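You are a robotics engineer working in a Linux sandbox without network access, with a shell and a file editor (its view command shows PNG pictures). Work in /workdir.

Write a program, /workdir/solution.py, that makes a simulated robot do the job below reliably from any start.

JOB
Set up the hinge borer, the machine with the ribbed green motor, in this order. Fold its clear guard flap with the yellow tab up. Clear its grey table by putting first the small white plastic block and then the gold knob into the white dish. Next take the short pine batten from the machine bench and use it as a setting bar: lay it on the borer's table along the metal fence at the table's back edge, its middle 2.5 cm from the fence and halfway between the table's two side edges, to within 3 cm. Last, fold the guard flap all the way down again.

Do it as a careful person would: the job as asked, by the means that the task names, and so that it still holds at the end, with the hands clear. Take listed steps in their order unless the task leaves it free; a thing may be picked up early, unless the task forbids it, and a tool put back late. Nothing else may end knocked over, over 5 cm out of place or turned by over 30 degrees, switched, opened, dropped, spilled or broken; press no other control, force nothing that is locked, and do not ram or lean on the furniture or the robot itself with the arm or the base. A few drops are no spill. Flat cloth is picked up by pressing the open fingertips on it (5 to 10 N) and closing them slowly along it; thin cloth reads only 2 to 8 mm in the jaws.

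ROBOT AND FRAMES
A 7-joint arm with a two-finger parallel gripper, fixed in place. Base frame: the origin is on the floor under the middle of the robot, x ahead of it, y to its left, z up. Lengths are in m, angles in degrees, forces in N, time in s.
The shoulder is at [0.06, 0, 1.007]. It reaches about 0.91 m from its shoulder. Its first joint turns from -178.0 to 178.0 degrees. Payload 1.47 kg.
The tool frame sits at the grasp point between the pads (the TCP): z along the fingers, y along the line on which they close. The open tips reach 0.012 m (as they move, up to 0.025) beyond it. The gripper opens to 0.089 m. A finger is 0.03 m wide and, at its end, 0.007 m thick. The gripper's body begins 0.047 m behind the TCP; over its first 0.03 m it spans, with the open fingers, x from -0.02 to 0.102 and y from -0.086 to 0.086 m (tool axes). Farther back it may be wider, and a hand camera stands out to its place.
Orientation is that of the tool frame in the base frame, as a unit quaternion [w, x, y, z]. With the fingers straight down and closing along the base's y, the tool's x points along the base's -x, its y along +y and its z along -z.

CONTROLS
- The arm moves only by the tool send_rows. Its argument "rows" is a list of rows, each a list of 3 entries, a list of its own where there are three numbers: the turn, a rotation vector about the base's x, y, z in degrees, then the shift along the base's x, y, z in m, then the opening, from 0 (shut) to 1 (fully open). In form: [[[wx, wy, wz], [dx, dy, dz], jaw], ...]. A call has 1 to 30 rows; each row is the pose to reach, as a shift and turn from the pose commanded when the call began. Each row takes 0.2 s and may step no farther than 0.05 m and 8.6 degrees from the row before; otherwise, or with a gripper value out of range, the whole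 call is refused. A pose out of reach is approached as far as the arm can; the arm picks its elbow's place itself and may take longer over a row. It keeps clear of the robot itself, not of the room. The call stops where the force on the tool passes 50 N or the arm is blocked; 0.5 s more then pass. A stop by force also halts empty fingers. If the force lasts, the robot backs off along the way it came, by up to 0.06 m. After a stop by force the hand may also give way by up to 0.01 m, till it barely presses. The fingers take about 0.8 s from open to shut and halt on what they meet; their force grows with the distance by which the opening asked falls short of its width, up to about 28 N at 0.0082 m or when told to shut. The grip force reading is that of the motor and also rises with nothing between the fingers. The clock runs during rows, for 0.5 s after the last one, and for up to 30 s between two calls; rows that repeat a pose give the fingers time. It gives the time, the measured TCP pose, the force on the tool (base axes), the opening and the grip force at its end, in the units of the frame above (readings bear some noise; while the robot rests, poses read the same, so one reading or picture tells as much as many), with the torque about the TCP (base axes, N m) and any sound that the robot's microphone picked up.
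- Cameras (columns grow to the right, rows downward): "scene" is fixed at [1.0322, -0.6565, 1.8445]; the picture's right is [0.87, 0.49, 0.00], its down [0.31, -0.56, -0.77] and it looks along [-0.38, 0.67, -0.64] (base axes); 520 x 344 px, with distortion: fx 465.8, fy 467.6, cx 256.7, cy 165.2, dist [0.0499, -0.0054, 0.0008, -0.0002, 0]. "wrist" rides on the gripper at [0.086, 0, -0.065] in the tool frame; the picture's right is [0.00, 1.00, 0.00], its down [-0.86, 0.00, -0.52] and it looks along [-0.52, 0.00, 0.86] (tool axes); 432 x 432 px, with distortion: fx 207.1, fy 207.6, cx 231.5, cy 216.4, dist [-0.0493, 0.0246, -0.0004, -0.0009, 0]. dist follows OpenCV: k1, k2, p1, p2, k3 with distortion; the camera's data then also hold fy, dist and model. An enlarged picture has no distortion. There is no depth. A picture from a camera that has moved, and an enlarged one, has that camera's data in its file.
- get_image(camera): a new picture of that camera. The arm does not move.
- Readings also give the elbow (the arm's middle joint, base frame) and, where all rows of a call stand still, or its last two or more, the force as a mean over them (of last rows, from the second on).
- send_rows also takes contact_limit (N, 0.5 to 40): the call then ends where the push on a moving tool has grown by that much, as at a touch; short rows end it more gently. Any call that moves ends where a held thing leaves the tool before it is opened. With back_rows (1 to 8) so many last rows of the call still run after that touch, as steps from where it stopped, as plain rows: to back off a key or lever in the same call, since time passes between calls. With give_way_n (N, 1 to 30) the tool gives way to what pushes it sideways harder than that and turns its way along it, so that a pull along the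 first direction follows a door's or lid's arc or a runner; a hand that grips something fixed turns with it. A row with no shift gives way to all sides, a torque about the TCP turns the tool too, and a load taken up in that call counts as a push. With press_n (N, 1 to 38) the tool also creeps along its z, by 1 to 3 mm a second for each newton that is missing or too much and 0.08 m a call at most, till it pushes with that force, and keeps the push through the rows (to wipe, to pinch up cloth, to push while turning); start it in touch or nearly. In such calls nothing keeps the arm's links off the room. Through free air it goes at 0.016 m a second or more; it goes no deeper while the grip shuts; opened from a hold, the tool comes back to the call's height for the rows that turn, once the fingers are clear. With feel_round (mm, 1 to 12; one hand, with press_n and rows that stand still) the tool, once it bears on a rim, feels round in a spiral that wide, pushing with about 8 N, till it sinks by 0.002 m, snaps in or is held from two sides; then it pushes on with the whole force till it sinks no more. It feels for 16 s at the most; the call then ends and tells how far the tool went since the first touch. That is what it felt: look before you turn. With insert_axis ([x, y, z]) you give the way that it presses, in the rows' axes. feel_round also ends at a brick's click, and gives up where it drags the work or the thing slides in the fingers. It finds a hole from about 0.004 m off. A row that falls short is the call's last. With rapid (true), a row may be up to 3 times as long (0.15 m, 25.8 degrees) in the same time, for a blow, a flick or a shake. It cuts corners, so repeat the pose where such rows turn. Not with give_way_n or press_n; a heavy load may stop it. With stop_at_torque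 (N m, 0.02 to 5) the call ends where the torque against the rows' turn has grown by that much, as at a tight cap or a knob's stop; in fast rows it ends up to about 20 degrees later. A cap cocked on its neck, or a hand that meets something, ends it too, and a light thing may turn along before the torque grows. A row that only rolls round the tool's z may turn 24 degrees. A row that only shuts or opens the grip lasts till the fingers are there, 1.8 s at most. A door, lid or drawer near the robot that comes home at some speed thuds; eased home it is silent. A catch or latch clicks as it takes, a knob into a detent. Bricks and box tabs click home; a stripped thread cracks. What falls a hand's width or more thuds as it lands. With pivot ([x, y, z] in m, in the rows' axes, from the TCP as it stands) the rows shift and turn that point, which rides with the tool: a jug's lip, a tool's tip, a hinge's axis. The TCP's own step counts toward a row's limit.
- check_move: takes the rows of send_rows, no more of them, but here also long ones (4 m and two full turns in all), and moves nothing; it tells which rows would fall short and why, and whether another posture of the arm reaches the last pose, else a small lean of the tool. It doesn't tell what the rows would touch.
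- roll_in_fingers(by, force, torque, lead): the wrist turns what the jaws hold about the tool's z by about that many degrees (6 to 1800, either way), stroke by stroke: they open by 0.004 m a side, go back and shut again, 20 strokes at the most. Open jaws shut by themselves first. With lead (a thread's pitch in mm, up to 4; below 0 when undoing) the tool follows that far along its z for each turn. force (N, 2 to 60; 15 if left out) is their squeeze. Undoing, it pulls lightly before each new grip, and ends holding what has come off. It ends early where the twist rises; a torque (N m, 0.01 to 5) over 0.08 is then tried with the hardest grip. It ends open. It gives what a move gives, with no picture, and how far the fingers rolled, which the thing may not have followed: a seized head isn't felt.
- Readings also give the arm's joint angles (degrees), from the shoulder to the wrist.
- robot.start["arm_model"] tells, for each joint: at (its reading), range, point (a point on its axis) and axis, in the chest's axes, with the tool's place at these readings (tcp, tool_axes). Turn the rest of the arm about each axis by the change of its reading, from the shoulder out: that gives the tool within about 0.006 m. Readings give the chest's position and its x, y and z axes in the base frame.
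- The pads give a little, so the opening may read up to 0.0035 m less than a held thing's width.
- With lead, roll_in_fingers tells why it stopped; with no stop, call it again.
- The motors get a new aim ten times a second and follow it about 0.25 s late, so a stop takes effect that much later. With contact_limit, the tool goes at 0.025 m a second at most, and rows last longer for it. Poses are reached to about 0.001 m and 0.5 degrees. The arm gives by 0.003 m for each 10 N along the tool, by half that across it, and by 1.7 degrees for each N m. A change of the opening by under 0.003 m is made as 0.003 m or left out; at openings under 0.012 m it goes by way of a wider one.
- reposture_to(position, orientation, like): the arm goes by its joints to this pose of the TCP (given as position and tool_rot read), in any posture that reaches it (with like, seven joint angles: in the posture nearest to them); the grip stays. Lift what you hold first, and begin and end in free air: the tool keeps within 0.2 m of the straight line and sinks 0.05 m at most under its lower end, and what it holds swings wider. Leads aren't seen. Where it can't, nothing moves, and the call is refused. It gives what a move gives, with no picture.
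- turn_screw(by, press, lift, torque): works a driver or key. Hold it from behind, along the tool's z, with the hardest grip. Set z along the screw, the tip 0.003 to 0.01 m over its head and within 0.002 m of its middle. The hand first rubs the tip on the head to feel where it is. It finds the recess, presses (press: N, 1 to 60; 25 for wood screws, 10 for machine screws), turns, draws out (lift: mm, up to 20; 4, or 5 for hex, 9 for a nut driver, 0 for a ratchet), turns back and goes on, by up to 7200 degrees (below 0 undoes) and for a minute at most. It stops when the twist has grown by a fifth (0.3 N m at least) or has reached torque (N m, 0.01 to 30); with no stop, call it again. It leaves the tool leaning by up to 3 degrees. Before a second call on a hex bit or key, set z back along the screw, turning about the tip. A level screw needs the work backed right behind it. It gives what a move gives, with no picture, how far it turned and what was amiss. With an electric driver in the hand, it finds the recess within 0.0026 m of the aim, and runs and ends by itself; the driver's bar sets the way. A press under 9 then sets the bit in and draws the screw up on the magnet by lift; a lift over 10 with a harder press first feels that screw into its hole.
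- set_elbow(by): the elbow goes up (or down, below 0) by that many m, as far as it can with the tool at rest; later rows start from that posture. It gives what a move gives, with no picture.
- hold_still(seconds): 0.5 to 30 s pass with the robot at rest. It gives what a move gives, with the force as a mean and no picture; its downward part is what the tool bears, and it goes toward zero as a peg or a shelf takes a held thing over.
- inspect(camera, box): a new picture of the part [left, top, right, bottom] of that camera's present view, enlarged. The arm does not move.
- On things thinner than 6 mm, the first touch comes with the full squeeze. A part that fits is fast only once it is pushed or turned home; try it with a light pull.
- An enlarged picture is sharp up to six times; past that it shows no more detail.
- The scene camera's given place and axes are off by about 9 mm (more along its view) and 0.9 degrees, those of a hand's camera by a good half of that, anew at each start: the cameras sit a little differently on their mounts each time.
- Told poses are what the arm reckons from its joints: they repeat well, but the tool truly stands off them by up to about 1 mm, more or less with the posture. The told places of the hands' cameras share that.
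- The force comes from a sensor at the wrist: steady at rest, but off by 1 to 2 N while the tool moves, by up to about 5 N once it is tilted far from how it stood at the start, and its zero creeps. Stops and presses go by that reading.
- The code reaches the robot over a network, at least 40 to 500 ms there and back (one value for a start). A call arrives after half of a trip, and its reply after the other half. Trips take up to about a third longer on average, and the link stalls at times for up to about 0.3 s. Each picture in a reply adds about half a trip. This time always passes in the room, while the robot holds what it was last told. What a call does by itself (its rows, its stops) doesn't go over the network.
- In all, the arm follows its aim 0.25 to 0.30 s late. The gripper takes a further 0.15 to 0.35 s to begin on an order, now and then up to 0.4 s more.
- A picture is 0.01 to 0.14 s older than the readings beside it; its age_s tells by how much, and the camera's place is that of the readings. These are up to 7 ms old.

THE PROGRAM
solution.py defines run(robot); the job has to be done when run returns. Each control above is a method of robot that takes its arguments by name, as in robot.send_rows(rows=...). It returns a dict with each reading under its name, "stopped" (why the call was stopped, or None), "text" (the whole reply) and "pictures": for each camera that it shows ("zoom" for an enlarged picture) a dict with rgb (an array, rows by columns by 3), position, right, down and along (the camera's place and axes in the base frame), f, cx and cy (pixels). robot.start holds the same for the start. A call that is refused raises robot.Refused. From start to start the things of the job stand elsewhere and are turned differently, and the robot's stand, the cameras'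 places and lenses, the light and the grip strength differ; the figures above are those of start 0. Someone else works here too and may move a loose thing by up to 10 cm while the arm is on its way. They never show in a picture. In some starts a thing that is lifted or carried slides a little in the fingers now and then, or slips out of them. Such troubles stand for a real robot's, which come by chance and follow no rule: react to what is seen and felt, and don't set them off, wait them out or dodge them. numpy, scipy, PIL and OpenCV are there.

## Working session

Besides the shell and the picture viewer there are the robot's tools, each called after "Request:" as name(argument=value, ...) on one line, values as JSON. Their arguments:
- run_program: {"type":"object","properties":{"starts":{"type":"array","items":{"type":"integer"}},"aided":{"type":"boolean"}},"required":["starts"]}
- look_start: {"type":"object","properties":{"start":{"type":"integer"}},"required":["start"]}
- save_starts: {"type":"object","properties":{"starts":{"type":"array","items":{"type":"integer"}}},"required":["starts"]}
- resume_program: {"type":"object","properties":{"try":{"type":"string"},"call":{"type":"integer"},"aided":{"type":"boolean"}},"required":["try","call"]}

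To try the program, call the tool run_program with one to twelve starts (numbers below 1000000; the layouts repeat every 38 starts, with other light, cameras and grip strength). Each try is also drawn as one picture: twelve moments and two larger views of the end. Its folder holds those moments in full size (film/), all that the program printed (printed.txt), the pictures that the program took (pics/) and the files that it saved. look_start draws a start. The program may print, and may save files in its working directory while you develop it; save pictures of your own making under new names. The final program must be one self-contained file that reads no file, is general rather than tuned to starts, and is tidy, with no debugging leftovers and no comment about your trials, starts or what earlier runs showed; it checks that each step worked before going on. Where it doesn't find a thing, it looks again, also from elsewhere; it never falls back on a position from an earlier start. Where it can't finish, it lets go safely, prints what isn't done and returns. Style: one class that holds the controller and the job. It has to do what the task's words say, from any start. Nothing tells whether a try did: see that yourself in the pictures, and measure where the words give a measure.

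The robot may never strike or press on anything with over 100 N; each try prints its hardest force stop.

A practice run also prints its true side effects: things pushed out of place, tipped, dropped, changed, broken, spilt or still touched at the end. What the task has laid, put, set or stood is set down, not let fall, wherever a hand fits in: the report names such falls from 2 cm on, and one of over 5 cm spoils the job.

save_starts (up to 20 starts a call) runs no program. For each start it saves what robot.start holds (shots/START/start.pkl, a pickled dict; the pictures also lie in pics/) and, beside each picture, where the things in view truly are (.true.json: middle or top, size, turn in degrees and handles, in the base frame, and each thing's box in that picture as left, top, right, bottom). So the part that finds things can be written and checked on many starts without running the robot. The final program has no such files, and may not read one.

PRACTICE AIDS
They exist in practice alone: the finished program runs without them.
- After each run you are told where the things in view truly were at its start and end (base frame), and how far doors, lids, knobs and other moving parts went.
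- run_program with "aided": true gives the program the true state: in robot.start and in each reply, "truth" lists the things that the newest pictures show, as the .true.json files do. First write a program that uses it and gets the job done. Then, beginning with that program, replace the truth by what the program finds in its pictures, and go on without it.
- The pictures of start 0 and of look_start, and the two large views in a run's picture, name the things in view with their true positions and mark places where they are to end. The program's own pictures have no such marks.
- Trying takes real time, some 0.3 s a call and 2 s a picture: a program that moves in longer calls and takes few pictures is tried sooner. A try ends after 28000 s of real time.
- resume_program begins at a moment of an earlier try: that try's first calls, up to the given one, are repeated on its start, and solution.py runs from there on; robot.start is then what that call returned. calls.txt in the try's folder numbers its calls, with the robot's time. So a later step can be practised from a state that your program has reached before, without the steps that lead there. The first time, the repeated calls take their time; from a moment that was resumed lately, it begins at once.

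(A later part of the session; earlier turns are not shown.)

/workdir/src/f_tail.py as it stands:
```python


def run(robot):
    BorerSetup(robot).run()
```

```bash
cd /workdir; ls; ls runs | tail -20; wc -l src/*.py; cat dev/mk.sh
```

```text
__pycache__
dev
pics
runs
shots
solution.py
src
start0
016_start87
016_start88
016_start89
016_start90
016_start91
016_start92
016_start93
016_start94
016_start95
016_start96
017_start89
018_start100
018_start101
018_start102
018_start103
018_start104
018_start105
018_start97
018_start98
018_start99
  223 src/a_head.py
  227 src/b_see.py
  307 src/c_motion.py
  326 src/d_view.py
  534 src/e_job.py
    4 src/f_tail.py
 1621 total
# usage: mk.sh [final]
cd /workdir
body() { cat src/a_head.py; echo; echo; cat src/b_see.py; echo; echo; cat src/c_motion.py; echo; cat src/d_view.py; echo; cat src/e_job.py; }
if [ "$1" = final ]; then (body; cat src/f_tail.py) > solution.py; else (body; cat dev/dbg.py dev/log.py $1) > solution.py; fi
python3 -m py_compile solution.py && wc -l solution.py
```

```bash
cd /workdir; cat src/a_head.py src/c_motion.py
```

```text
"""Set up the hinge borer: guard up, clear the table, lay the setting bar, guard down.

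All planning is done in the borer's frame: x points from the operator to the fence, y runs
along the fence to the left, z is the height over the floor, and the spindle stands at y = 0.
Where that frame lies, and where the loose things are, is found in the pictures.
"""
from itertools import compress, product
from types import SimpleNamespace

import cv2
import numpy as np
from scipy.optimize import least_squares
from scipy.spatial import ConvexHull
from scipy.spatial.transform import Rotation

# ---- The workshop, as boxes (x0, x1, y0, y1, z0, z1) in the borer's frame ----
BENCH_Z, TABLE_Z, FENCE_X = 0.88, 0.94, 0.100
FIXTURES = {
    "bench": (-0.258, 0.47, -2.0, 0.423, 0.70, BENCH_Z),
    "table": (-0.177, FENCE_X, -0.29, 0.29, 0.925, TABLE_Z),
    "foot": (-0.165, 0.36, -0.28, 0.28, 0.88, 0.925),
    "fence": (FENCE_X, 0.128, -0.29, 0.29, TABLE_Z, 0.965),
    "stop": (0.046, FENCE_X, 0.200, 0.225, 0.942, 0.965),
    "head": (0.018, 0.20, -0.069, 0.069, 1.093, 1.18),
    "cutter": (0.0605, 0.0955, -0.0175, 0.0175, 1.018, 1.035),
    "shank": (0.072, 0.084, -0.006, 0.006, 1.035, 1.065),
    "chuck": (0.0605, 0.0955, -0.0175, 0.0175, 1.065, 1.095),
    "motor": (0.020, 0.14, -0.06, 0.06, 1.18, 1.40),
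    "columns": (0.20, 0.32, -0.15, 0.15, 0.925, 1.52),
    "hood": (0.135, 0.26, 0.01, 0.17, 0.925, 1.035),
    "switch box": (0.143, 0.23, -0.277, -0.163, 0.925, 1.082),
    "switch": (0.115, 0.143, -0.22, -0.19, 0.99, 1.02),
    "feed lever": (-0.06, 0.28, -0.19, -0.12, 1.42, 1.65),
    "black case": (-0.225, -0.04, 0.29, 0.41, 0.88, 0.976),
    "drill foot": (-0.09, 0.30, -0.75, -0.51, 0.88, 0.916),
    "drill table": (-0.057, 0.16, -0.81, -0.46, 1.028, 1.05),
    "drill fence": (0.045, 0.125, -0.81, -0.46, 1.05, 1.09),
    "drill quill": (0.0, 0.32, -0.68, -0.58, 1.05, 1.32),
    "drill guard": (-0.10, 0.02, -0.70, -0.56, 1.23, 1.29),
    "drill head": (-0.05, 0.45, -0.73, -0.54, 1.31, 1.60),
    "wall": (0.46, 0.60, -2.0, 1.0, 0.0, 2.5),
    "side wall": (-1.5, 0.60, 0.50, 0.70, 0.0, 2.5),
}
HINGE = np.array([0.012, 0.0, 1.105])       # the guard turns about y through this point
GUARD_UP = 100.0
GUARD_PARTS = {"guard": (0.010, 0.014, -0.06, 0.06, 1.047, 1.105),      # as it hangs down
               "tab": (-0.009, 0.031, -0.025, 0.025, 1.047, 1.055)}
FLAP = (0.0105, 0.0135, -0.0595, 0.0595, 1.050, 1.105)
TAB_FRONT = (-0.009, 0.011, -0.025, 0.025, 1.047, 1.055)
TAB_GRIP = np.array([-0.002, 0.0, 1.051])
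SIZES = {"block": (0.020, 0.042, 0.020), "knob": (0.026, 0.026, 0.025),
         "dish": (0.110, 0.110, 0.024), "batten": (0.290, 0.034, 0.028)}
SMALL = ("block", "knob")
DISH_FLOOR = BENCH_Z + 0.008
TOPS = ("table", "bench")
WORK_SPAN = (-0.9, 0.35)                    # the stretch of the bench on which things are looked for
LEAST_GAP = 0.002
RELEASE = 0.012
BATTEN_GOAL = np.array([FENCE_X - 0.025, 0.0])

# ---- The robot ----
FULL_OPEN = 0.089
CAMERA_PLACE = np.array([0.086, 0.0, -0.065])
MOUNT_PLAY = np.array([0.01] * 3 + [0.005] * 3)   # how far the hand camera may be turned and shifted
SIGHT = 19.0                                # the middle of the hand camera's free view, off the fingers' line
# Spheres (link, x, y, z, radius) round the arm as it stands straight up, in the chest's axes.
ARM_SPHERES = np.array([
    (1, 0.06, 0.075, 0.0, 0.055), (1, 0.06, 0.07, 0.09, 0.055), (1, 0.06, 0.0, 0.12, 0.05),
    (1, 0.06, 0.0, 0.19, 0.05), (2, 0.1125, 0.01, 0.293, 0.055), (3, 0.1125, -0.07, 0.293, 0.052),
    (3, 0.075, -0.07, 0.345, 0.05), (3, 0.04, -0.06, 0.39, 0.05), (3, 0.035, 0.0, 0.40, 0.048),
    (3, 0.035, 0.0, 0.45, 0.045), (4, 0.035, -0.005, 0.495, 0.045), (4, 0.035, -0.055, 0.54, 0.04),
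    (4, 0.035, -0.065, 0.59, 0.04), (4, 0.035, -0.06, 0.6355, 0.045), (5, 0.035, 0.0, 0.6355, 0.047),
    (5, 0.0, 0.0, 0.635, 0.047), (5, -0.041, 0.0, 0.625, 0.047), (5, -0.015, 0.0, 0.675, 0.042),
    (5, -0.041, 0.0, 0.68, 0.04)])
# Spheres (x, y, z, radius) round the arm's column and the camera mast, in the chest's axes.
COLUMN_SPHERES = np.array([(0.06, 0.0, z, 0.068) for z in (0.0, -0.07, -0.14, -0.21)])
MAST_SPHERES = np.array([(-0.10, 0.18, z, 0.05) for z in np.arange(-0.25, 0.42, 0.05)]
                        + [(-0.08, 0.17, 0.47, 0.11)])
# The hand's rigid parts in the tool frame: centre, half size, turn about y.
HAND_PARTS = [((0.0, 0.0, -0.0585), (0.024, 0.051, 0.0115), 0), ((0.0, 0.0, -0.0925), (0.031, 0.051, 0.0225), 0),
              ((0.0, 0.0, -0.1325), (0.037, 0.047, 0.0175), 0),
              ((0.0, -0.008, -0.165), (0.037, 0.045, 0.015), 0), ((-0.044, 0.0, -0.098), (0.011, 0.018, 0.018), 0),
              ((0.091, 0.0, -0.083), (0.012, 0.012, 0.012), -31), ((0.058, 0.0, -0.106), (0.027, 0.005, 0.005), -33)]
AHEAD, LEFT, UP = np.eye(3)


def turn(axis, degrees):
    """Rotation matrix about the axis 'x', 'y' or 'z'."""
    return Rotation.from_euler(axis, degrees, degrees=True).as_matrix()


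def aim(heading, pitch, roll=0.0):
    """Tool axes: fingers `pitch` off straight down towards `heading`; camera ahead at roll 0."""
    return turn("z", heading) @ turn("y", -pitch) @ np.diag([1.0, -1.0, -1.0]) @ turn("z", roll)


def unit(vectors):
    return vectors / (np.linalg.norm(vectors, axis=-1, keepdims=True) + 1e-12)


def box(bounds):
    """Centre, axes and half size of an upright box."""
    low, high = np.array(bounds[::2]), np.array(bounds[1::2])
    return (low + high) / 2, np.eye(3), (high - low) / 2


def stack(boxes):
    return tuple(np.array(part, float) for part in zip(*boxes))


def point_gaps(points, boxes):
    """Distances from points (..., 3) to each of the stacked boxes: (..., boxes)."""
    centres, axes, halves = boxes
    local = points.reshape(-1, 3) @ axes.transpose(1, 0, 2).reshape(3, -1)
    local = local.reshape(points.shape[:-1] + centres.shape) - np.einsum("bi,bij->bj", centres, axes)
    return np.linalg.norm(np.maximum(np.abs(local) - halves, 0.0), axis=-1)


def box_gaps(a, b):
    """Widest separating gap between the boxes of two stacks, pair by pair; below 0 they overlap."""
    (centre_a, axes_a, half_a), (centre_b, axes_b, half_b) = a, b
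    r = axes_a.transpose(0, 2, 1) @ axes_b
    t = np.einsum("ki,kij->kj", centre_b - centre_a, axes_a)
    s, n1, n2 = np.abs(r), [1, 2, 0], [2, 0, 1]
    face_a = np.abs(t) - half_a - np.einsum("kij,kj->ki", s, half_b)
    face_b = np.abs(np.einsum("ki,kij->kj", t, r)) - half_b - np.einsum("ki,kij->kj", half_a, s)
    edge = (np.abs(t[:, n2, None] * r[:, n1] - t[:, n1, None] * r[:, n2])
            - half_a[:, n1, None] * s[:, n2] - half_a[:, n2, None] * s[:, n1]
            - half_b[:, None, n1] * s[:, :, n2] - half_b[:, None, n2] * s[:, :, n1])
    edge = np.where(s < 0.999, edge / np.sqrt(np.maximum(1 - r * r, 1e-3)), -1.0)
    return np.maximum(np.maximum(face_a.max(1), face_b.max(1)), edge.max((1, 2)))


def sample_path(path, step=0.01, degrees=5.0):
    """Positions and axes along straight legs through the poses of a path, both ends included."""
    places, axes = [np.asarray(path[0][0], float)[None]], [path[0][1][None]]
    for (p0, r0), (p1, r1) in zip(path, path[1:]):
        swing = Rotation.from_matrix(r1 @ r0.T).as_rotvec()
        count = np.ceil(max(np.linalg.norm(np.subtract(p1, p0)) / step, np.degrees(np.linalg.norm(swing)) / degrees, 1))
        share = np.arange(1, count + 1)[:, None] / count
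        places.append(p0 + share * np.subtract(p1, p0))
        axes.append(Rotation.from_rotvec(share * swing).as_matrix() @ r0)
    return np.concatenate(places), np.concatenate(axes)


def corners(shape):
    centre, axes, half = shape
    return centre + (np.array(list(product((-1, 1), repeat=3))) * half) @ axes.T


def moved(pose, shift):
    return pose[0] + shift, pose[1]


def half_height(name, axes):
    return np.abs(axes[2]) @ SIZES[name] / 2


def levelled(axes):
    """The axes of a box after it has dropped onto its nearest face."""
    upright = axes[:, np.argmax(np.abs(axes[2]))]
    return Rotation.align_vectors([UP], [upright * np.sign(upright[2])])[0].as_matrix() @ axes


def heading_of(axes):
    return np.degrees(np.arctan2(axes[1, 0], axes[0, 0]))


def heading_to(start, goal):
    return np.degrees(np.arctan2(goal[1] - start[1], goal[0] - start[0]))


def is_hidden(eye, points, boxes):
    """Which of the points have one of the stacked boxes between them and the eye."""
    centres, axes, halves = boxes
    start = np.einsum("bi,bij->bj", eye - centres, axes)
    rays = ((points - eye) @ axes.transpose(1, 0, 2).reshape(3, -1)).reshape(len(points), -1, 3)
    pace = 1 / np.where(np.abs(rays) < 1e-9, 1e-9, rays)
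    enter, leave = (-start * pace - halves * np.abs(pace)).max(2), (-start * pace + halves * np.abs(pace)).min(2)
    return ((enter < leave) & (enter > 0) & (enter < 1)).any(1)


def wrap(degrees, period=360):
    return (degrees + period / 2) % period - period / 2


def tightness(gap):
    """The cost of passing an obstacle by this gap."""
    return 3.0 * (1 - min(gap, 0.015) / 0.015) ** 2


def top_at(point, margin=0.0):
    """The height of the top under a point, or None within `margin` of an edge or off the bench."""
    for name in TOPS:
        x0, x1, y0, y1, _, z = FIXTURES[name]
        inside = min(point[0] - x0, point[1] - y0, y1 - point[1])
        if inside > 0 and point[0] < x1:
            return z if inside >= margin else None
    return None


def tip_reach(width):
    """How far the fingertips stand beyond the TCP at this opening."""
    return np.sqrt(0.055 ** 2 - (width / 2 - 0.008) ** 2) - 0.0295


def hand_boxes(width):
    """The hand at this opening, as boxes in the tool frame."""
    boxes = [(centre, turn("y", angle), half) for centre, half, angle in HAND_PARTS]
    tip, y = tip_reach(width), width / 2
    knuckle = np.array([np.interp(width, (0, 0.049, 0.089), values)
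                        for values in ((0.046, 0.067, 0.080), (-0.040, -0.050, -0.068))])
    link = knuckle - (y + 0.011, tip - 0.043)
    middle = knuckle - link / 2
    for side in (1, -1):
        boxes += [((0, side * (y + 0.0035), tip - 0.02), np.eye(3), (0.015, 0.0035, 0.02)),
                  ((0, side * (y + 0.010), tip - 0.022), np.eye(3), (0.009, 0.004, 0.016)),
                  ((0, side * (y + 0.010), tip - 0.046), np.eye(3), (0.015, 0.009, 0.009)),
                  ((0, side * middle[0], middle[1]), turn("x", side * np.degrees(np.arctan2(link[1], link[0]))),
                   (0.009, np.linalg.norm(link) / 2 + 0.004, 0.007))]
    return boxes


class BorerSetup:
    """The controller and the job."""

    def __init__(self, robot):
        self.robot = robot
        self.reading = robot.start
        self.random = np.random.default_rng(0)
        self.origin, self.axes = np.zeros(3), np.eye(3)     # the borer's frame in the base frame
        self.width = FULL_OPEN                              # the opening last asked for
        self.guard = 0.0                                    # the guard's angle
        self.things = {}                                    # name: (centre, axes) as last seen
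        self.last_seen = {}                                 # name: where to look for it first
        self.misses = dict.fromkeys(SIZES, 0)               # name: looks that failed since it last moved
        self.held = None                                    # (name, centre, axes) in the tool frame
        self.mount = np.zeros(6)                            # the hand camera's mounting error
        self.margin = 0.0                                   # how far the borer's frame may be off
        self.setbacks = 0                                   # plans that failed since the last grip or push
        self.read_arm_model()

    # ---------------------------------------------------------------- the arm's kinematics

    def read_arm_model(self):
        """Turn the told arm back to its zero posture."""
        model = self.robot.start["arm_model"]
        self.chest = np.array(self.robot.start["chest position"])
        self.limits = np.array(model["range"])
        rotation, shift = np.eye(3), np.zeros(3)
        self.joints = []
        for angle, point, axis in zip(model["at"], model["point"], model["axis"]):
            point, axis = rotation @ point + shift, unit(rotation @ axis)
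            self.joints.append((point, axis, np.cross(np.eye(3), axis)))
            back = Rotation.from_rotvec(-angle * axis, degrees=True).as_matrix()
            rotation, shift = back @ rotation, back @ (shift - point) + point
        self.zero_tool = (rotation @ model["tcp"] + shift,
                          Rotation.from_matrix(rotation @ np.transpose(model["tool_axes"])).as_matrix())

    def chain(self, postures):
        """Link frames, TCP poses and Jacobians of a batch of postures, in the borer's frame."""
        angles = np.radians(postures)[:, :, None, None]
        rotation = np.broadcast_to(self.axes.T, (len(postures), 3, 3))
        shift = np.broadcast_to((self.chest - self.origin) @ self.axes, (len(postures), 3))
        links, pivots, spins = [], [], []
        for k, (point, axis, skew) in enumerate(self.joints):
            pivots.append(rotation @ point + shift)
            spins.append(rotation @ axis)
            rotation = rotation @ (np.eye(3) + np.sin(angles[:, k]) * skew + (1 - np.cos(angles[:, k])) * (skew @ skew))
            shift = pivots[-1] - rotation @ point
            links.append((rotation, shift))
        places = rotation @ self.zero_tool[0] + shift
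        spins = np.stack(spins, 1)
        jacobians = np.concatenate([np.cross(spins, places[:, None] - np.stack(pivots, 1)), spins], 2)
        return links, places, rotation @ self.zero_tool[1], jacobians.transpose(0, 2, 1)

    def reach(self, postures, place, axes, rounds):
        """Move each posture to a tool pose by the least joint motion; also give the miss."""
        for done in range(rounds + 1):
            _, places, tools, jacobians = self.chain(postures)
            error = np.hstack([place - places, Rotation.from_matrix(axes @ tools.transpose(0, 2, 1)).as_rotvec()])
            if done == rounds:
                return postures, np.linalg.norm(error * (1, 1, 1, 0.2, 0.2, 0.2), axis=1)
            square = jacobians @ jacobians.transpose(0, 2, 1) + 2e-5 * np.eye(6)
            step = np.einsum("nij,ni->nj", jacobians, np.linalg.solve(square, error[..., None])[..., 0])
            step *= np.minimum(1.0, 0.5 / (np.abs(step).max(1, keepdims=True) + 1e-9))
            postures = postures + np.degrees(step)

    def follow(self, postures, path):
        """The postures that rows along a path lead to, and how much room the arm has on the way.

        The room is below 0 where the arm cannot go that way.
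        """
        trail, alive = [], np.arange(len(postures))
        postures, room = postures.copy(), np.full(len(postures), 1.0)
        for place, axes in zip(*sample_path(path, 0.025, 8.0)):
            if len(alive):
                moved, miss = self.reach(postures[alive], place, axes, 2)
                sound = (miss < 0.001) & (np.abs(moved - postures[alive]).max(1) < min(25 + 12 * self.setbacks, 65))
                room[alive] = np.minimum(room[alive], np.where(sound, self.arm_room(moved), -1.0))
                postures[alive] = moved
                alive = alive[room[alive] > 0]
            trail.append(postures.copy())
        return np.array(trail), room

    def plan_posture(self, path):
        """The best posture to begin a path in, with its cost; None if no posture gets through."""
        place, axes = path[0]
        bearing = heading_to(self.chest, self.origin + self.axes @ place)
        seeds = self.random.uniform((-80, -60, -100, 50, -170, -40, -170), (80, 50, 100, 150, 170, 140, 170), (90, 7))
        seeds[:, 0] += bearing
        seeds[:15] = self.posture + self.random.normal(0, 15, (15, 7))
        seeds[0] = self.posture
        postures, miss = self.reach(seeds, place, axes, 22)
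        postures = wrap(postures[(miss < 0.001) & (np.abs(wrap(postures[:, 0] - bearing)) < 100)])
        if not len(postures):
            return None
        trail, room = self.follow(postures, path)
        cost = (2.0 * (1 - np.minimum(room, 0.03) / 0.03) ** 2 + np.abs(postures - self.posture).sum(1) / 450
                + 0.3 * (np.abs(postures[:, 1]) < 6) + np.abs(trail[:, :, 2]).max(0) / 300 + np.abs(np.diff(trail, axis=0)).sum((0, 2)) / 1000)
        best = np.argmin(np.where(room > 0, cost, np.inf))
        return (postures[best], cost[best]) if room[best] > 0 else None

    # ---------------------------------------------------------------- clearances

    def obstacles(self, without=()):
        """Everything known to stand about, as named boxes."""
        boxes = {name: box(bounds + self.margin * np.array((-1, 1, -1, 1, 0, 0))) for name, bounds in FIXTURES.items()}
        swing = turn("y", self.guard)
        for name, bounds in GUARD_PARTS.items():
            centre, _, half = box(bounds)
            boxes[name] = (HINGE + swing @ (centre - HINGE), swing, half + self.margin)
        for name, (centre, axes) in self.things.items():
            if name == "dish":
                for k in range(12):
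                    spoke = turn("z", 30 * k)
                    boxes[f"dish {k}"] = (centre + spoke @ (0.044, 0, 0.002), spoke @ turn("y", -40), (0.016, 0.014, 0.002))
            else:
                boxes[name] = (centre, axes, np.array(SIZES[name]) * ((0.43, 0.43, 0.5) if name == "knob" else 0.5))
        return {name: shape for name, shape in boxes.items() if name.rstrip("0123456789 ") not in without}

    def hand_room(self, places, axes, width, load=None, close=(), without=()):
        """The least gap (0.03 at most) that the hand and its load keep, pose by pose.

        The hand is meant to come near the obstacles in `close`: gaps to them count tenfold.
        """
        parts = hand_boxes(width)
        if load:
            parts.append((load[1], load[2], np.array(SIZES[load[0]]) / 2))
            without = (*without, load[0])
        named = self.obstacles(without)
        world, (centres, turns, halves) = stack(named.values()), stack(parts)
        weights = np.array([10.0 if name.rstrip("0123456789 ") in close else 1.0 for name in named])
        world[2][weights > 1, :2] += 0.003
        centres = places[:, None] + np.einsum("nij,pj->npi", axes, centres)
        pose, part, other = np.nonzero(point_gaps(centres, world) < np.linalg.norm(halves, axis=1)[:, None] + 0.03)
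        room = np.full(len(places), 0.03)
        if len(pose):
            gaps = box_gaps((centres[pose, part], axes[pose] @ turns[part], halves[part]),
                            tuple(item[other] for item in world))
            np.minimum.at(room, pose, gaps * weights[other])
        return room

    def path_room(self, path, width, **options):
        return self.hand_room(*sample_path(path, 0.008, 4.0), width, **options).min()

    def arm_room(self, postures):
        """How far each posture keeps from the room, from the robot itself and from its limits."""
        links, places, tools, _ = self.chain(postures)
        spheres = np.stack([links[int(s[0])][0] @ s[1:4] + links[int(s[0])][1] for s in ARM_SPHERES]
                           + [places + tools @ p for p in ((0, 0, -0.1), (0.09, 0, -0.08), (0, 0, -0.02))], 1)
        radii = np.append(ARM_SPHERES[:, 4], (0.06, 0.025, 0.06))

        def apart(group, centres, sizes):
            span = np.linalg.norm(spheres[:, group, None] - centres, axis=-1)
            return (span - radii[group, None] - sizes).min((1, 2))

        def fixed(table):
            return (self.chest + table[:, :3] - self.origin) @ self.axes, table[:, 3]

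        world = stack(self.obstacles(self.things).values())
        rooms = [(point_gaps(spheres[:, 4:19], world).min(2) - radii[4:19]).min(1) - 0.012,
                 apart(slice(0, 22), *fixed(MAST_SPHERES)) - 0.01,
                 apart(slice(10, 22), *fixed(COLUMN_SPHERES)) - 0.01,
                 apart(slice(11, 22), spheres[:, None, :4], radii[:4]) - 0.005,
                 apart(slice(19, 22), spheres[:, None, 4:13], radii[4:13]) - 0.005,
                 (np.minimum(postures - self.limits[:, 0], self.limits[:, 1] - postures).min(1) - 6) * 0.0012,
                 np.minimum(postures[:, 3] - 33, 166 - postures[:, 3]) * 0.002]
        return np.min(rooms, axis=0)

    # ---------------------------------------------------------------- moving

    @property
    def posture(self):
        return np.array(self.reading["joint angles"], float)

    @property
    def shoulder(self):
        return (self.chest + self.joints[0][0] - self.origin) @ self.axes

    @property
    def pose(self):
        w, x, y, z = self.reading["tool_rot"]
        return ((np.array(self.reading["position"]) - self.origin) @ self.axes,
                self.axes.T @ Rotation.from_quat((x, y, z, w)).as_matrix())

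    def glide(self, path, step=0.03, **options):
        """Run rows through the poses of a path; tell whether the tool got to its end."""
        places, axes = sample_path([self.pose, *path], step, min(7.0, 2 + 250 * step))
        for first in range(1, len(places), 30):
            place, tool = self.pose
            shifts = (places[first:first + 30] - place) @ self.axes.T
            swings = Rotation.from_matrix(axes[first:first + 30] @ tool.T).as_rotvec(degrees=True) @ self.axes.T
            jaw = min(1.0, self.width / FULL_OPEN)
            self.reading = self.robot.send_rows(
                rows=[[swing.tolist(), shift.tolist(), jaw] for swing, shift in zip(swings, shifts)], **options)
            if self.reading["stopped"] or np.linalg.norm(self.pose[0] - places[first:first + 30][-1]) > 0.01:
                return False
        return True

    def set_jaws(self, width):
        """Open or shut the fingers where they stand; give the opening that they come to."""
        if width != self.width:
            self.width = width
            self.reading = self.robot.send_rows(rows=[[[0, 0, 0], [0, 0, 0], min(1.0, width / FULL_OPEN)]] * 3)
        return self.reading["opening"]

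    @staticmethod
    def may_carry(places):
        """A load stays low and over the bench."""
        return places[:, 0].min() > FIXTURES["bench"][0] and places[:, 2].max() < 1.2

    def swing_is_free(self, start, goal, hand_need, arm_need):
        """Whether the straight way in joint space between two postures is clear."""
        postures = np.linspace(start, goal, int(np.abs(goal - start).max() / 3) + 2)
        if self.arm_room(postures).min() < arm_need:
            return False
        _, places, axes, _ = self.chain(postures)
        if self.held and not self.may_carry(places):
            return False
        return self.path_room(list(zip(places, axes)), self.reading["opening"], load=self.held) >= hand_need

    def find_route(self, goal):
        """Postures that lead from the present one to the goal: two trees grown until they meet."""
        ends = np.array([self.posture, goal])
        _, places, axes, _ = self.chain(ends)
        needs = (min(0.022, self.hand_room(places, axes, self.reading["opening"], self.held).min() - 0.003),
                 min(0.012, self.arm_room(ends).min() - 0.006))
        route = list(ends) if self.swing_is_free(*ends, *needs) else None
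        trees = [[[ends[0]]], [[ends[1]]]]
        for attempt in range(1500):
            if route:
                break
            grown, other = trees[attempt % 2], trees[1 - attempt % 2]
            target = ends[0] + self.random.random() * (ends[1] - ends[0]) + self.random.normal(0, 20 + attempt / 20, 7)
            branch = min(grown, key=lambda way: np.linalg.norm(way[-1] - target))
            node = branch[-1] + (target - branch[-1]) * min(1.0, 30 / np.abs(target - branch[-1]).max())
            if self.swing_is_free(branch[-1], node, *needs):
                grown.append(branch + [node])
                facing = min(other, key=lambda way: np.linalg.norm(way[-1] - node))
                if self.swing_is_free(node, facing[-1], *needs):
                    route = (grown[-1] + facing[::-1])[::1 if attempt % 2 == 0 else -1]
        return route and self.straighten(self.straighten(route, needs)[::-1], needs)[::-1]

    def straighten(self, route, needs):
        """Cut the corners of a route of postures."""
        fine = np.vstack([route[:1], *(np.linspace(a, b, 5)[1:] for a, b in zip(route, route[1:]))])
        short, at = [fine[0]], 0
        while at < len(fine) - 1:
            at = next(k for k in range(len(fine) - 1, at, -1)
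                      if k == at + 1 or self.swing_is_free(fine[at], fine[k], *needs))
            short.append(fine[at])
        return short

    def travel(self, goal):
        """Go to a posture by the joints, in short steps that keep to the checked route."""
        for pace in (35, 30, 20, 12):
            route = self.find_route(goal)
            if route is None:
                return False
            steps = np.vstack([np.linspace(a, b, int(np.abs((b - a) * (1, 1, 1, 1, 1, 1, 0.5)).max() / pace) + 2)[1:]
                               for a, b in zip(route, route[1:])])
            _, places, axes, _ = self.chain(steps)
            for left, posture, place, tool in zip(range(len(steps))[::-1], steps, places, axes):
                x, y, z, w = Rotation.from_matrix(self.axes @ tool).as_quat().tolist()
                try:
                    self.reading = self.robot.reposture_to(position=(self.origin + self.axes @ place).tolist(),
                                                           orientation=[w, x, y, z], like=posture.tolist())
                except self.robot.Refused:
                    break
                if self.reading["stopped"] or (left and np.abs(self.posture - posture).max() > 8):
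                    break
            else:
                return True
        return False

    def choose(self, options):
        """The cheapest option that the arm can follow, as (path, posture, extra).

        Options are (cost, make); make() gives (more cost, path, extra), or None if it is blocked.
        After a setback the costs are shaken, so that another way gets its turn.
        """
        options = [(cost + 0.3 * min(self.setbacks, 5) * self.random.random(), make) for cost, make in options]
        best, found = None, 0
        for cost, make in sorted(options, key=lambda option: option[0]):
            if found >= 6 or (best and cost + 0.4 > best[0]):
                break
            made = make()
            plan = made and self.plan_posture(made[1])
            if plan:
                found += 1
                if not best or cost + made[0] + plan[1] < best[0]:
                    best = (cost + made[0] + plan[1], made[1], plan[0], made[2])
        return best and best[1:]

    def can_glide(self, path, need=0.008):
        """Whether rows lead from here along a path with the arm well clear."""
        return self.follow(self.posture[None], [self.pose, *path])[1][0] > need

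    def go_to_start(self, path, posture):
        """Bring the tool to a path's first pose, in a posture from which it can follow the path."""
        room = self.path_room([self.pose, path[0]], self.reading["opening"], load=self.held)
        ends = self.hand_room(*stack([self.pose, path[0]]), self.reading["opening"], self.held).min()
        if room >= min(0.02, ends - 0.002) and self.can_glide(path, 0.02):
            ready = self.glide(path[:1])
        else:
            ready = self.travel(posture) and self.can_glide(path, 0.0)
        self.setbacks += not ready
        return ready
```

```bash
cd /workdir; cat src/d_view.py
```

```text
    # ---------------------------------------------------------------- seeing

    def view_of(self, picture, on_hand=True):
        """Read a picture, and note where the hand and its load stand in it."""
        view = read_picture(picture)
        view.on_hand = on_hand
        shapes = hand_boxes(self.reading["opening"])
        if self.held:
            shapes.append((*self.held[1:], np.array(SIZES[self.held[0]]) / 2))
        (place, tool), (centres, turns, halves) = self.pose, stack(shapes)
        view.hand = (self.origin + (place + centres @ tool.T) @ self.axes.T, self.axes @ tool @ turns, halves + 0.002)
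        return view

    def set_camera(self, view):
        """Put a view's camera into the borer's frame."""
        (place, axes), error = view.told, self.mount * view.on_hand
        view.eye = (place + axes @ error[3:] - self.origin) @ self.axes
        view.axes = self.axes.T @ axes @ Rotation.from_rotvec(error[:3]).as_matrix()

    def settle(self, view, slack=0.003, without=()):
        """Place a view, and work out which parts of it the hand and the fixtures cover."""
        self.set_camera(view)
        centres, turns, halves = view.hand
        hand = depth_map(view, zip((centres - self.origin) @ self.axes, self.axes.T @ turns, halves)) < 5
        solids = self.obstacles((*SIZES, "bench", "columns", "drill quill", "feed lever", "wall", "side wall", *without))
        table = depth_map(view, [solids.pop("table")] if "table" in solids else []) + 0.02
        view.depths = np.minimum(cv2.erode(depth_map(view, solids.values()), np.ones((3, 3))), table) + slack
        view.depths[cv2.dilate(np.uint8(hand), np.ones((5, 5))) > 0] = 0.0
        return view

    def snap(self):
        return self.settle(self.view_of(self.robot.get_image(camera="wrist")["pictures"]["wrist"]))

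    def locate_borer(self, views):
        """Find the borer roughly, by the colours of its table, its motor and the bench; give how well they fit."""
        self.origin, self.axes = np.zeros(3), np.eye(3)
        for view in views:
            self.settle(view, without=(*FIXTURES, *GUARD_PARTS))

        def score(trials):
            turned, total = turn("z", trials[:, 2:]), np.zeros(len(trials))
            for view, (kind, weight, points) in product(views, LANDMARKS):
                local = np.array(points) + np.c_[-trials[:, :2], np.zeros(len(trials))][:, None]
                pixels, depths = project(view, local @ turned.transpose(0, 2, 1))
                total += weight * (colour_fit(colours_at(view, pixels), kind) * in_sight(view, pixels, depths)).sum(1)
            return total

        stands = np.array(list(product(np.arange(-0.95, -0.38, 0.025), np.arange(-0.7, 0.6, 0.025), range(-90, 91, 5))))
        scores = np.concatenate([score(part) for part in np.array_split(stands, 20)])
        (x, y, heading), best = max((climb(score, stand, (0.015, 0.015, 2.0), 3) for stand in stands[np.argsort(-scores)[:10]]),
                                    key=lambda result: result[1])
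        self.axes = turn("z", heading)
        self.origin = -self.axes @ (x, y, 0.0)
        return best

    def find_edges(self, view, reach, by_colour):
        """Where the borer's edges show in a view: their points, pixels and normals, and how many were looked for.

        By colour, only the step from the grey table to the pine bench is looked for.
        """
        _, _, spots, pixels, _, normals = contour(view, TABLE_EDGES if by_colour else BORER_EDGES,
                                                  np.zeros((1, 3)), np.eye(3)[None], not by_colour)
        steps = np.arange(-reach - 1, reach + 1.01, 0.25)
        lines = pixels[:, None] + steps[:, None] * normals[:, None]
        colours = np.mean([colours_at(view, lines + aside * normals[:, None, ::-1] * (1, -1)) for aside in (-2, 0, 2)], 0)
        jumps = colours[:, 8:] - colours[:, :-8]
        jumps = jumps[..., 1] * (colours[:, :-8, 1] < 0.25) if by_colour else np.linalg.norm(jumps, axis=2)
        peaks = np.argmax(np.minimum(jumps, 0.3 + jumps / 10) * (1 - 0.3 * (steps[4:-4] / reach) ** 2), 1)
        good = (jumps[np.arange(len(peaks)), peaks] > 0.07) & (peaks > 0) & (peaks < jumps.shape[1] - 1)
        return spots[good], (pixels + steps[peaks + 4, None] * normals)[good], normals[good], len(spots)

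    def measure_borer(self, views):
        """Fit the borer's place and the camera's mounting to the edges; give the share of them that fit."""
        def apply(values):
            self.origin, self.axes, self.mount = np.append(values[:2], 0.0), turn("z", np.degrees(values[2])), values[3:]
            for view in views:
                self.set_camera(view)

        def misses(values):
            apply(values)
            return np.concatenate([((project(view, spots)[0] - pixels) * normals).sum(1)
                                   for view, (spots, pixels, normals, _) in zip(views, found)])

        def costs(values, scale):
            miss = misses(values)
            return np.append(np.sign(miss) * np.sqrt(np.log1p((miss / scale) ** 2)), values[3:] / MOUNT_PLAY * max(1, scale))

        values = np.array([*self.origin[:2], np.radians(heading_of(self.axes)), *self.mount])
        for reach, by_colour in ((36, True), (22, True), (12, True), (7, True), (4, False), (3, False), (2, False)):
            found = [self.find_edges(self.settle(view, 0.04), reach, by_colour) for view in views]
            values = least_squares(costs, values, x_scale=0.001, args=(reach / 4,)).x
        return (np.abs(misses(values)) < 1).sum() / max(100, sum(edges[3] for edges in found))

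    def heights_at(self, name, spots):
        """The height of what a thing would stand on at each spot (0 off the bench), and whether it can rest there."""
        (x, y), slim = spots[:, :2].T, min(SIZES[name]) / 2 - 0.004
        bases = [(np.max([x0 - x, x - x1, y0 - y, y - y1], axis=0), top)
                 for x0, x1, y0, y1, bottom, top in FIXTURES.values() if 0.5 < bottom < 0.95]
        heights, beside = (np.max([top * (outside < margin) for outside, top in bases], axis=0) for margin in (0.0, slim))
        allowed = np.isin(heights, (BENCH_Z, TABLE_Z)) & (beside <= heights) & (y > WORK_SPAN[0]) & (y < WORK_SPAN[1])
        if name in SMALL and "batten" in self.things:
            centre, axes = self.things["batten"]
            outside = np.abs((spots[:, :2] - centre[:2]) @ axes[:2]) - np.array(SIZES["batten"]) / 2
            heights[outside.max(1) < 0] = centre[2] + half_height("batten", axes)
            allowed &= (outside.max(1) > slim) | ((outside.max(1) < 0) & (outside[:, 0] < -0.02))
        if name in SMALL and "dish" in self.things:
            radius = np.linalg.norm(spots[:, :2] - self.things["dish"][0][:2], axis=1)
            heights = np.where(radius < 0.055, np.interp(radius, (0.022, 0.055), (DISH_FLOOR, BENCH_Z + 0.024)), heights)
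            allowed &= (radius < 0.036) | (radius > 0.058)
        return heights, allowed

    def resting(self, name, centre, axes):
        """The pose in which a thing comes to rest when it is let go."""
        axes = levelled(axes)
        return np.append(centre[:2], self.heights_at(name, centre[None])[0][0] + half_height(name, axes)), axes

    def refine(self, name, views, centre, axes, step, rounds=4, pull=0.0):
        """Slide and turn a thing's pose until its outline fits best; give the pose and the fit.

        `pull` is what each step away from the given pose costs.
        """
        spin = np.degrees(step / max(SIZES[name]) * 2) * (name != "dish" and not (name == "knob" and abs(axes[2, 2]) > 0.9))

        def poses(trials):
            return centre + trials @ np.eye(trials.shape[1], 3) * (1, 1, 0), turn("z", trials[:, -1:] * bool(spin)) @ axes

        def score(trials):
            return outline_fit(name, views, *poses(trials)) - pull * np.linalg.norm(trials / steps * (1, 1, 2.5)[:len(steps)], axis=1)

        steps = np.array([step, step, spin] if spin else [step, step])
        best, fit = climb(score, 0 * steps, steps, rounds)
        return tuple(part[0] for part in poses(best[None])), fit

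    def search(self, name, views, around, radius, lying, headings):
        """The pose near a point in which the views show a thing best, and the fit."""
        pitch = 0.004 if name in SMALL else 0.006
        grid = np.arange(-radius, radius + 0.001, pitch)
        spots = np.stack(np.meshgrid(grid, grid), -1).reshape(-1, 2) + around[:2]
        floors, allowed = self.heights_at(name, spots)
        places = np.c_[spots, floors + half_height(name, lying)][allowed]
        likely = np.zeros(len(places), bool)
        for view in views:
            likely |= may_show(name, view, places)
        places, turns = places[likely], turn("z", np.array(headings)[:, None]) @ lying
        spot, way = np.indices((len(places), len(turns))).reshape(2, -1)
        for share in (0.45, -0.45, 0.2, -0.2) * (name == "batten"):
            clear = self.heights_at(name, (places[spot] + share * SIZES[name][0] * turns[way, :, 0])[:, :2])[0] < places[spot, 2]
            spot, way = spot[clear], way[clear]
        if not len(spot):
            return None, 0.0
        for stride, keep in ((3, 1500), (1, 150)):
            fits = np.concatenate([outline_fit(name, views, places[spot[part]], turns[way[part]], pitch / 2, stride)
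                                   for part in np.array_split(np.arange(len(spot)), len(spot) // 10000 + 1)])
            order = np.argsort(-fits)[:keep]
            spot, way = spot[order], way[order]
        results = []
        while len(spot) and len(results) < 16:
            results.append(self.refine(name, views, places[spot[0]], turns[way[0]], pitch / 2.5))
            other = (np.linalg.norm(places[spot] - places[spot[0]], axis=1) > 1.2 * pitch) | (turns[way, :, 0] @ turns[way[0], :, 0] < 0.8)
            spot, way = spot[other], way[other]
        allowed = self.heights_at(name, np.array([pose[0] for pose, _ in results]))[1]
        return max(compress(results, allowed), key=lambda result: result[1], default=(None, 0.0))

    def recognise(self, name, views, radius):
        """The pose in which the views show a thing, within a radius of where it was last seen; None if they do not."""
        (least, sure), options = FITS[name], [(0.0, None)]
        if name in self.things and any(shown_share(name, view, *self.things[name]) >= 0.3 for view in views):
            pose, fit = self.refine(name, views, *self.things[name], 0.002, pull=0.01)
            if outline_fit(name, views, *stack([pose]), unseen=0.5)[0] > 1.4 * sure:
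                return pose
            options += [(1.15 * fit, pose)] * int(fit > least)
        for lying, headings, weight in RESTS[name]:
            pose, fit = self.search(name, views, self.last_seen[name], radius, lying, headings)
            options += [(weight * fit, pose)] * int(fit > sure)
        return max(options, key=lambda option: option[0])[1]

    def guard_angle(self, expected):
        """The guard's angle as the hand camera sees it; of two that look alike, the one nearer the expected."""
        view = self.settle(self.snap(), 0.02, GUARD_PARTS)

        def score(trials):
            sums, counts = outline_support("guard", [view], HINGE + trials[:, 1:] @ view.axes[:, :2].T,
                                           turn("y", trials[:, :1]), 0.0015, 1)
            return (sums.sum(1) / (counts.sum(1) + 20) - 5 * np.linalg.norm(trials[:, 1:], axis=1)
                    - 0.08 * np.clip(np.abs(trials[:, 0] - expected) / 10 - 1, 0, 1))

        trials = np.array(list(product(np.arange(0.0, GUARD_UP + 1, 2), (-0.0015, 0, 0.0015), (-0.0015, 0, 0.0015))))
        best, fit = climb(score, trials[np.argmax(score(trials))], (1.0, 0.0005, 0.0005), 3)
        return np.clip(best[0], 0.0, GUARD_UP) if fit > 0.2 else None

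    # ---------------------------------------------------------------- going to look

    def view_pose(self, target, heading, slope, roll, distance):
        """The pose from which the hand camera looks at a target, `slope` degrees off straight down."""
        axes = aim(heading, slope + SIGHT * (-1 if roll else 1), roll)
        sight = axes @ turn("y", -SIGHT)[:, 2]
        return target - distance * sight - axes @ CAMERA_PLACE, axes

    def go_to_view(self, target, distance, slope, side, rolls=(0, 180), marks=None):
        """Bring the hand camera to where it has a clear sight of a target, and of the marks round it."""
        facing = heading_to(self.shoulder, target) / 2 + side
        width = self.reading["opening"] if self.held else FULL_OPEN
        if marks is None:
            marks = target + np.array([0.03 * turn("z", angle)[:, 0] for angle in range(0, 360, 60)])
        solids = stack(self.obstacles((*SIZES, "bench")).values())

        def make(pose):
            if self.path_room([pose], width, load=self.held) < 0.025:
                return None
            if self.held and not self.may_carry(pose[0][None]):
                return None
            return 4.0 * is_hidden(pose[0] + pose[1] @ CAMERA_PLACE, marks, solids).mean(), [pose], None

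        plan = self.choose((abs(swing) / 50 + abs(tilt) / 25 + (stretch - 1) * 2,
                            lambda pose=self.view_pose(target, facing + swing, slope + tilt, roll, distance * stretch): make(pose))
                           for swing, tilt, roll, stretch in product((0, -25, 25, -50, 50), (0, -15, 15, 30), rolls, (1, 1.25)))
        if not plan or not self.go_to_start(*plan[:2]):
            return False
        if not self.held:
            self.set_jaws(FULL_OPEN)
        return True

    def look_round(self, shift):
        """Pictures of the whole bench, one after another; `shift` varies the side that they are taken from."""
        for target, side, rolls in OUTLOOKS:
            if self.go_to_view(np.array(target), 0.36, 25, side + shift, rolls):
                yield self.snap()

    def survey(self):
        """Find the borer, measure its place, and note the loose things that show."""
        scene, wrist = (self.view_of(self.reading["pictures"][camera], camera == "wrist") for camera in ("scene", "wrist"))
        swings = [35, -70]
        while self.locate_borer([scene, wrist]) < 80:
            if not swings:
                raise RuntimeError("the hinge borer is not found")
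            self.glide([(self.pose[0], turn("z", swings.pop(0)) @ self.pose[1])])
            wrist = self.snap()
        rough, views, self.margin = (self.origin, self.axes, self.mount), [], 0.04
        for shift in (0, 25, -25):
            for view in self.look_round(shift):
                views.append(view)
                self.origin, self.axes, self.mount = rough
                if self.measure_borer([wrist, *views]) > 0.6:
                    self.margin = 0.01
                else:
                    (self.origin, self.axes, self.mount), self.margin = rough, 0.04
            if len(views) >= 3 and self.margin < 0.04:
                break
        else:
            raise RuntimeError("the hinge borer's table is not seen well enough")
        self.margin = 0.0
        views = [self.settle(view) for view in views]
        for name, (middle, radius) in HAUNTS.items():
            self.last_seen[name] = np.array(middle)
            self.note(name, self.recognise(name, views, radius))

    def note(self, name, pose):
        """Record where a thing is; what lies in the dish goes along with it."""
        if pose is None:
            return
        shift = pose[0] - self.things.get(name, pose)[0]
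        if np.linalg.norm(shift) > 0.01:
            self.misses[name] = 0
            for content in self.contents() if name == "dish" else ():
                self.note(content, moved(self.things[content], shift))
        self.things[name], self.last_seen[name] = pose, pose[0]

    def contents(self):
        return [name for name in SMALL if name in self.things and self.in_dish(name) and not (self.held and self.held[0] == name)]

    def confirm(self, name, view):
        """Correct a thing's pose a little from a view; False if it ought to show there but does not.

        A slanting view tells little along its line of sight, and a part of the batten little along its length.
        A thing that was found unmoved after one miss is trusted to be there at the next.
        """
        centre, axes = self.things[name]
        share = shown_share(name, view, centre, axes)
        if share < (0.3 if name == "batten" else 0.5):
            return True
        pose = self.recognise(name, [view], 0.12)
        if pose is None or np.linalg.norm(pose[0] - centre) > 0.012:
            self.misses[name] += 1
            return self.misses[name] > 1
        blind = axes[:, 0] * (share < 0.9) if name == "batten" else unit(centre - view.eye) * (1, 1, 0)
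        self.note(name, moved(pose, -blind * (blind @ (pose[0] - centre))))
        return True

    def marks_on(self, name):
        """Points all over a thing, a little raised, that a good view has in sight."""
        centre, axes = self.things[name]
        return centre + OUTLINES[name][::3, 0] @ axes.T + 0.012 * UP

    def find_nearby(self, name):
        """Look for a thing near where it was last seen: from here, then from above and from the sides."""
        views, before = [], None
        for slope, side in ((None, 0), (15, 0), (40, 0), (25, 50), (25, -50)):
            marks = self.marks_on(name) if name in self.things else None
            if slope and not self.go_to_view(self.last_seen[name], 0.28, slope, side, marks=marks):
                continue
            view = self.snap()
            ray = self.last_seen[name] - view.eye
            steep = np.linalg.norm(ray) < min(0.4, -ray[2] / 0.6)
            if not slope and not (steep and in_sight(view, *project(view, self.last_seen[name]))):
                continue
            views.append(view)
            pose = self.recognise(name, [view], 0.13)
            share = shown_share(name, view, *pose) if pose else 0.0
            if (share > 0.85 and steep) or (share > 0.6 and before and np.linalg.norm(pose[0] - before[0]) < 0.005):
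                break
            if share > 0.6:
                self.last_seen[name], before = pose[0], pose
        else:
            pose = self.recognise(name, views, 0.13)
        self.note(name, pose)
        return pose is not None

    def find(self, name):
        """Find a thing, near where it was last seen or else anywhere on the bench."""
        for shift in (0, 25, None):
            if self.find_nearby(name):
                return
            if shift is not None:
                self.things.pop(name, None)
                self.note(name, self.recognise(name, list(self.look_round(shift)), 0.9))
        raise RuntimeError(f"the {name} is not found")
```

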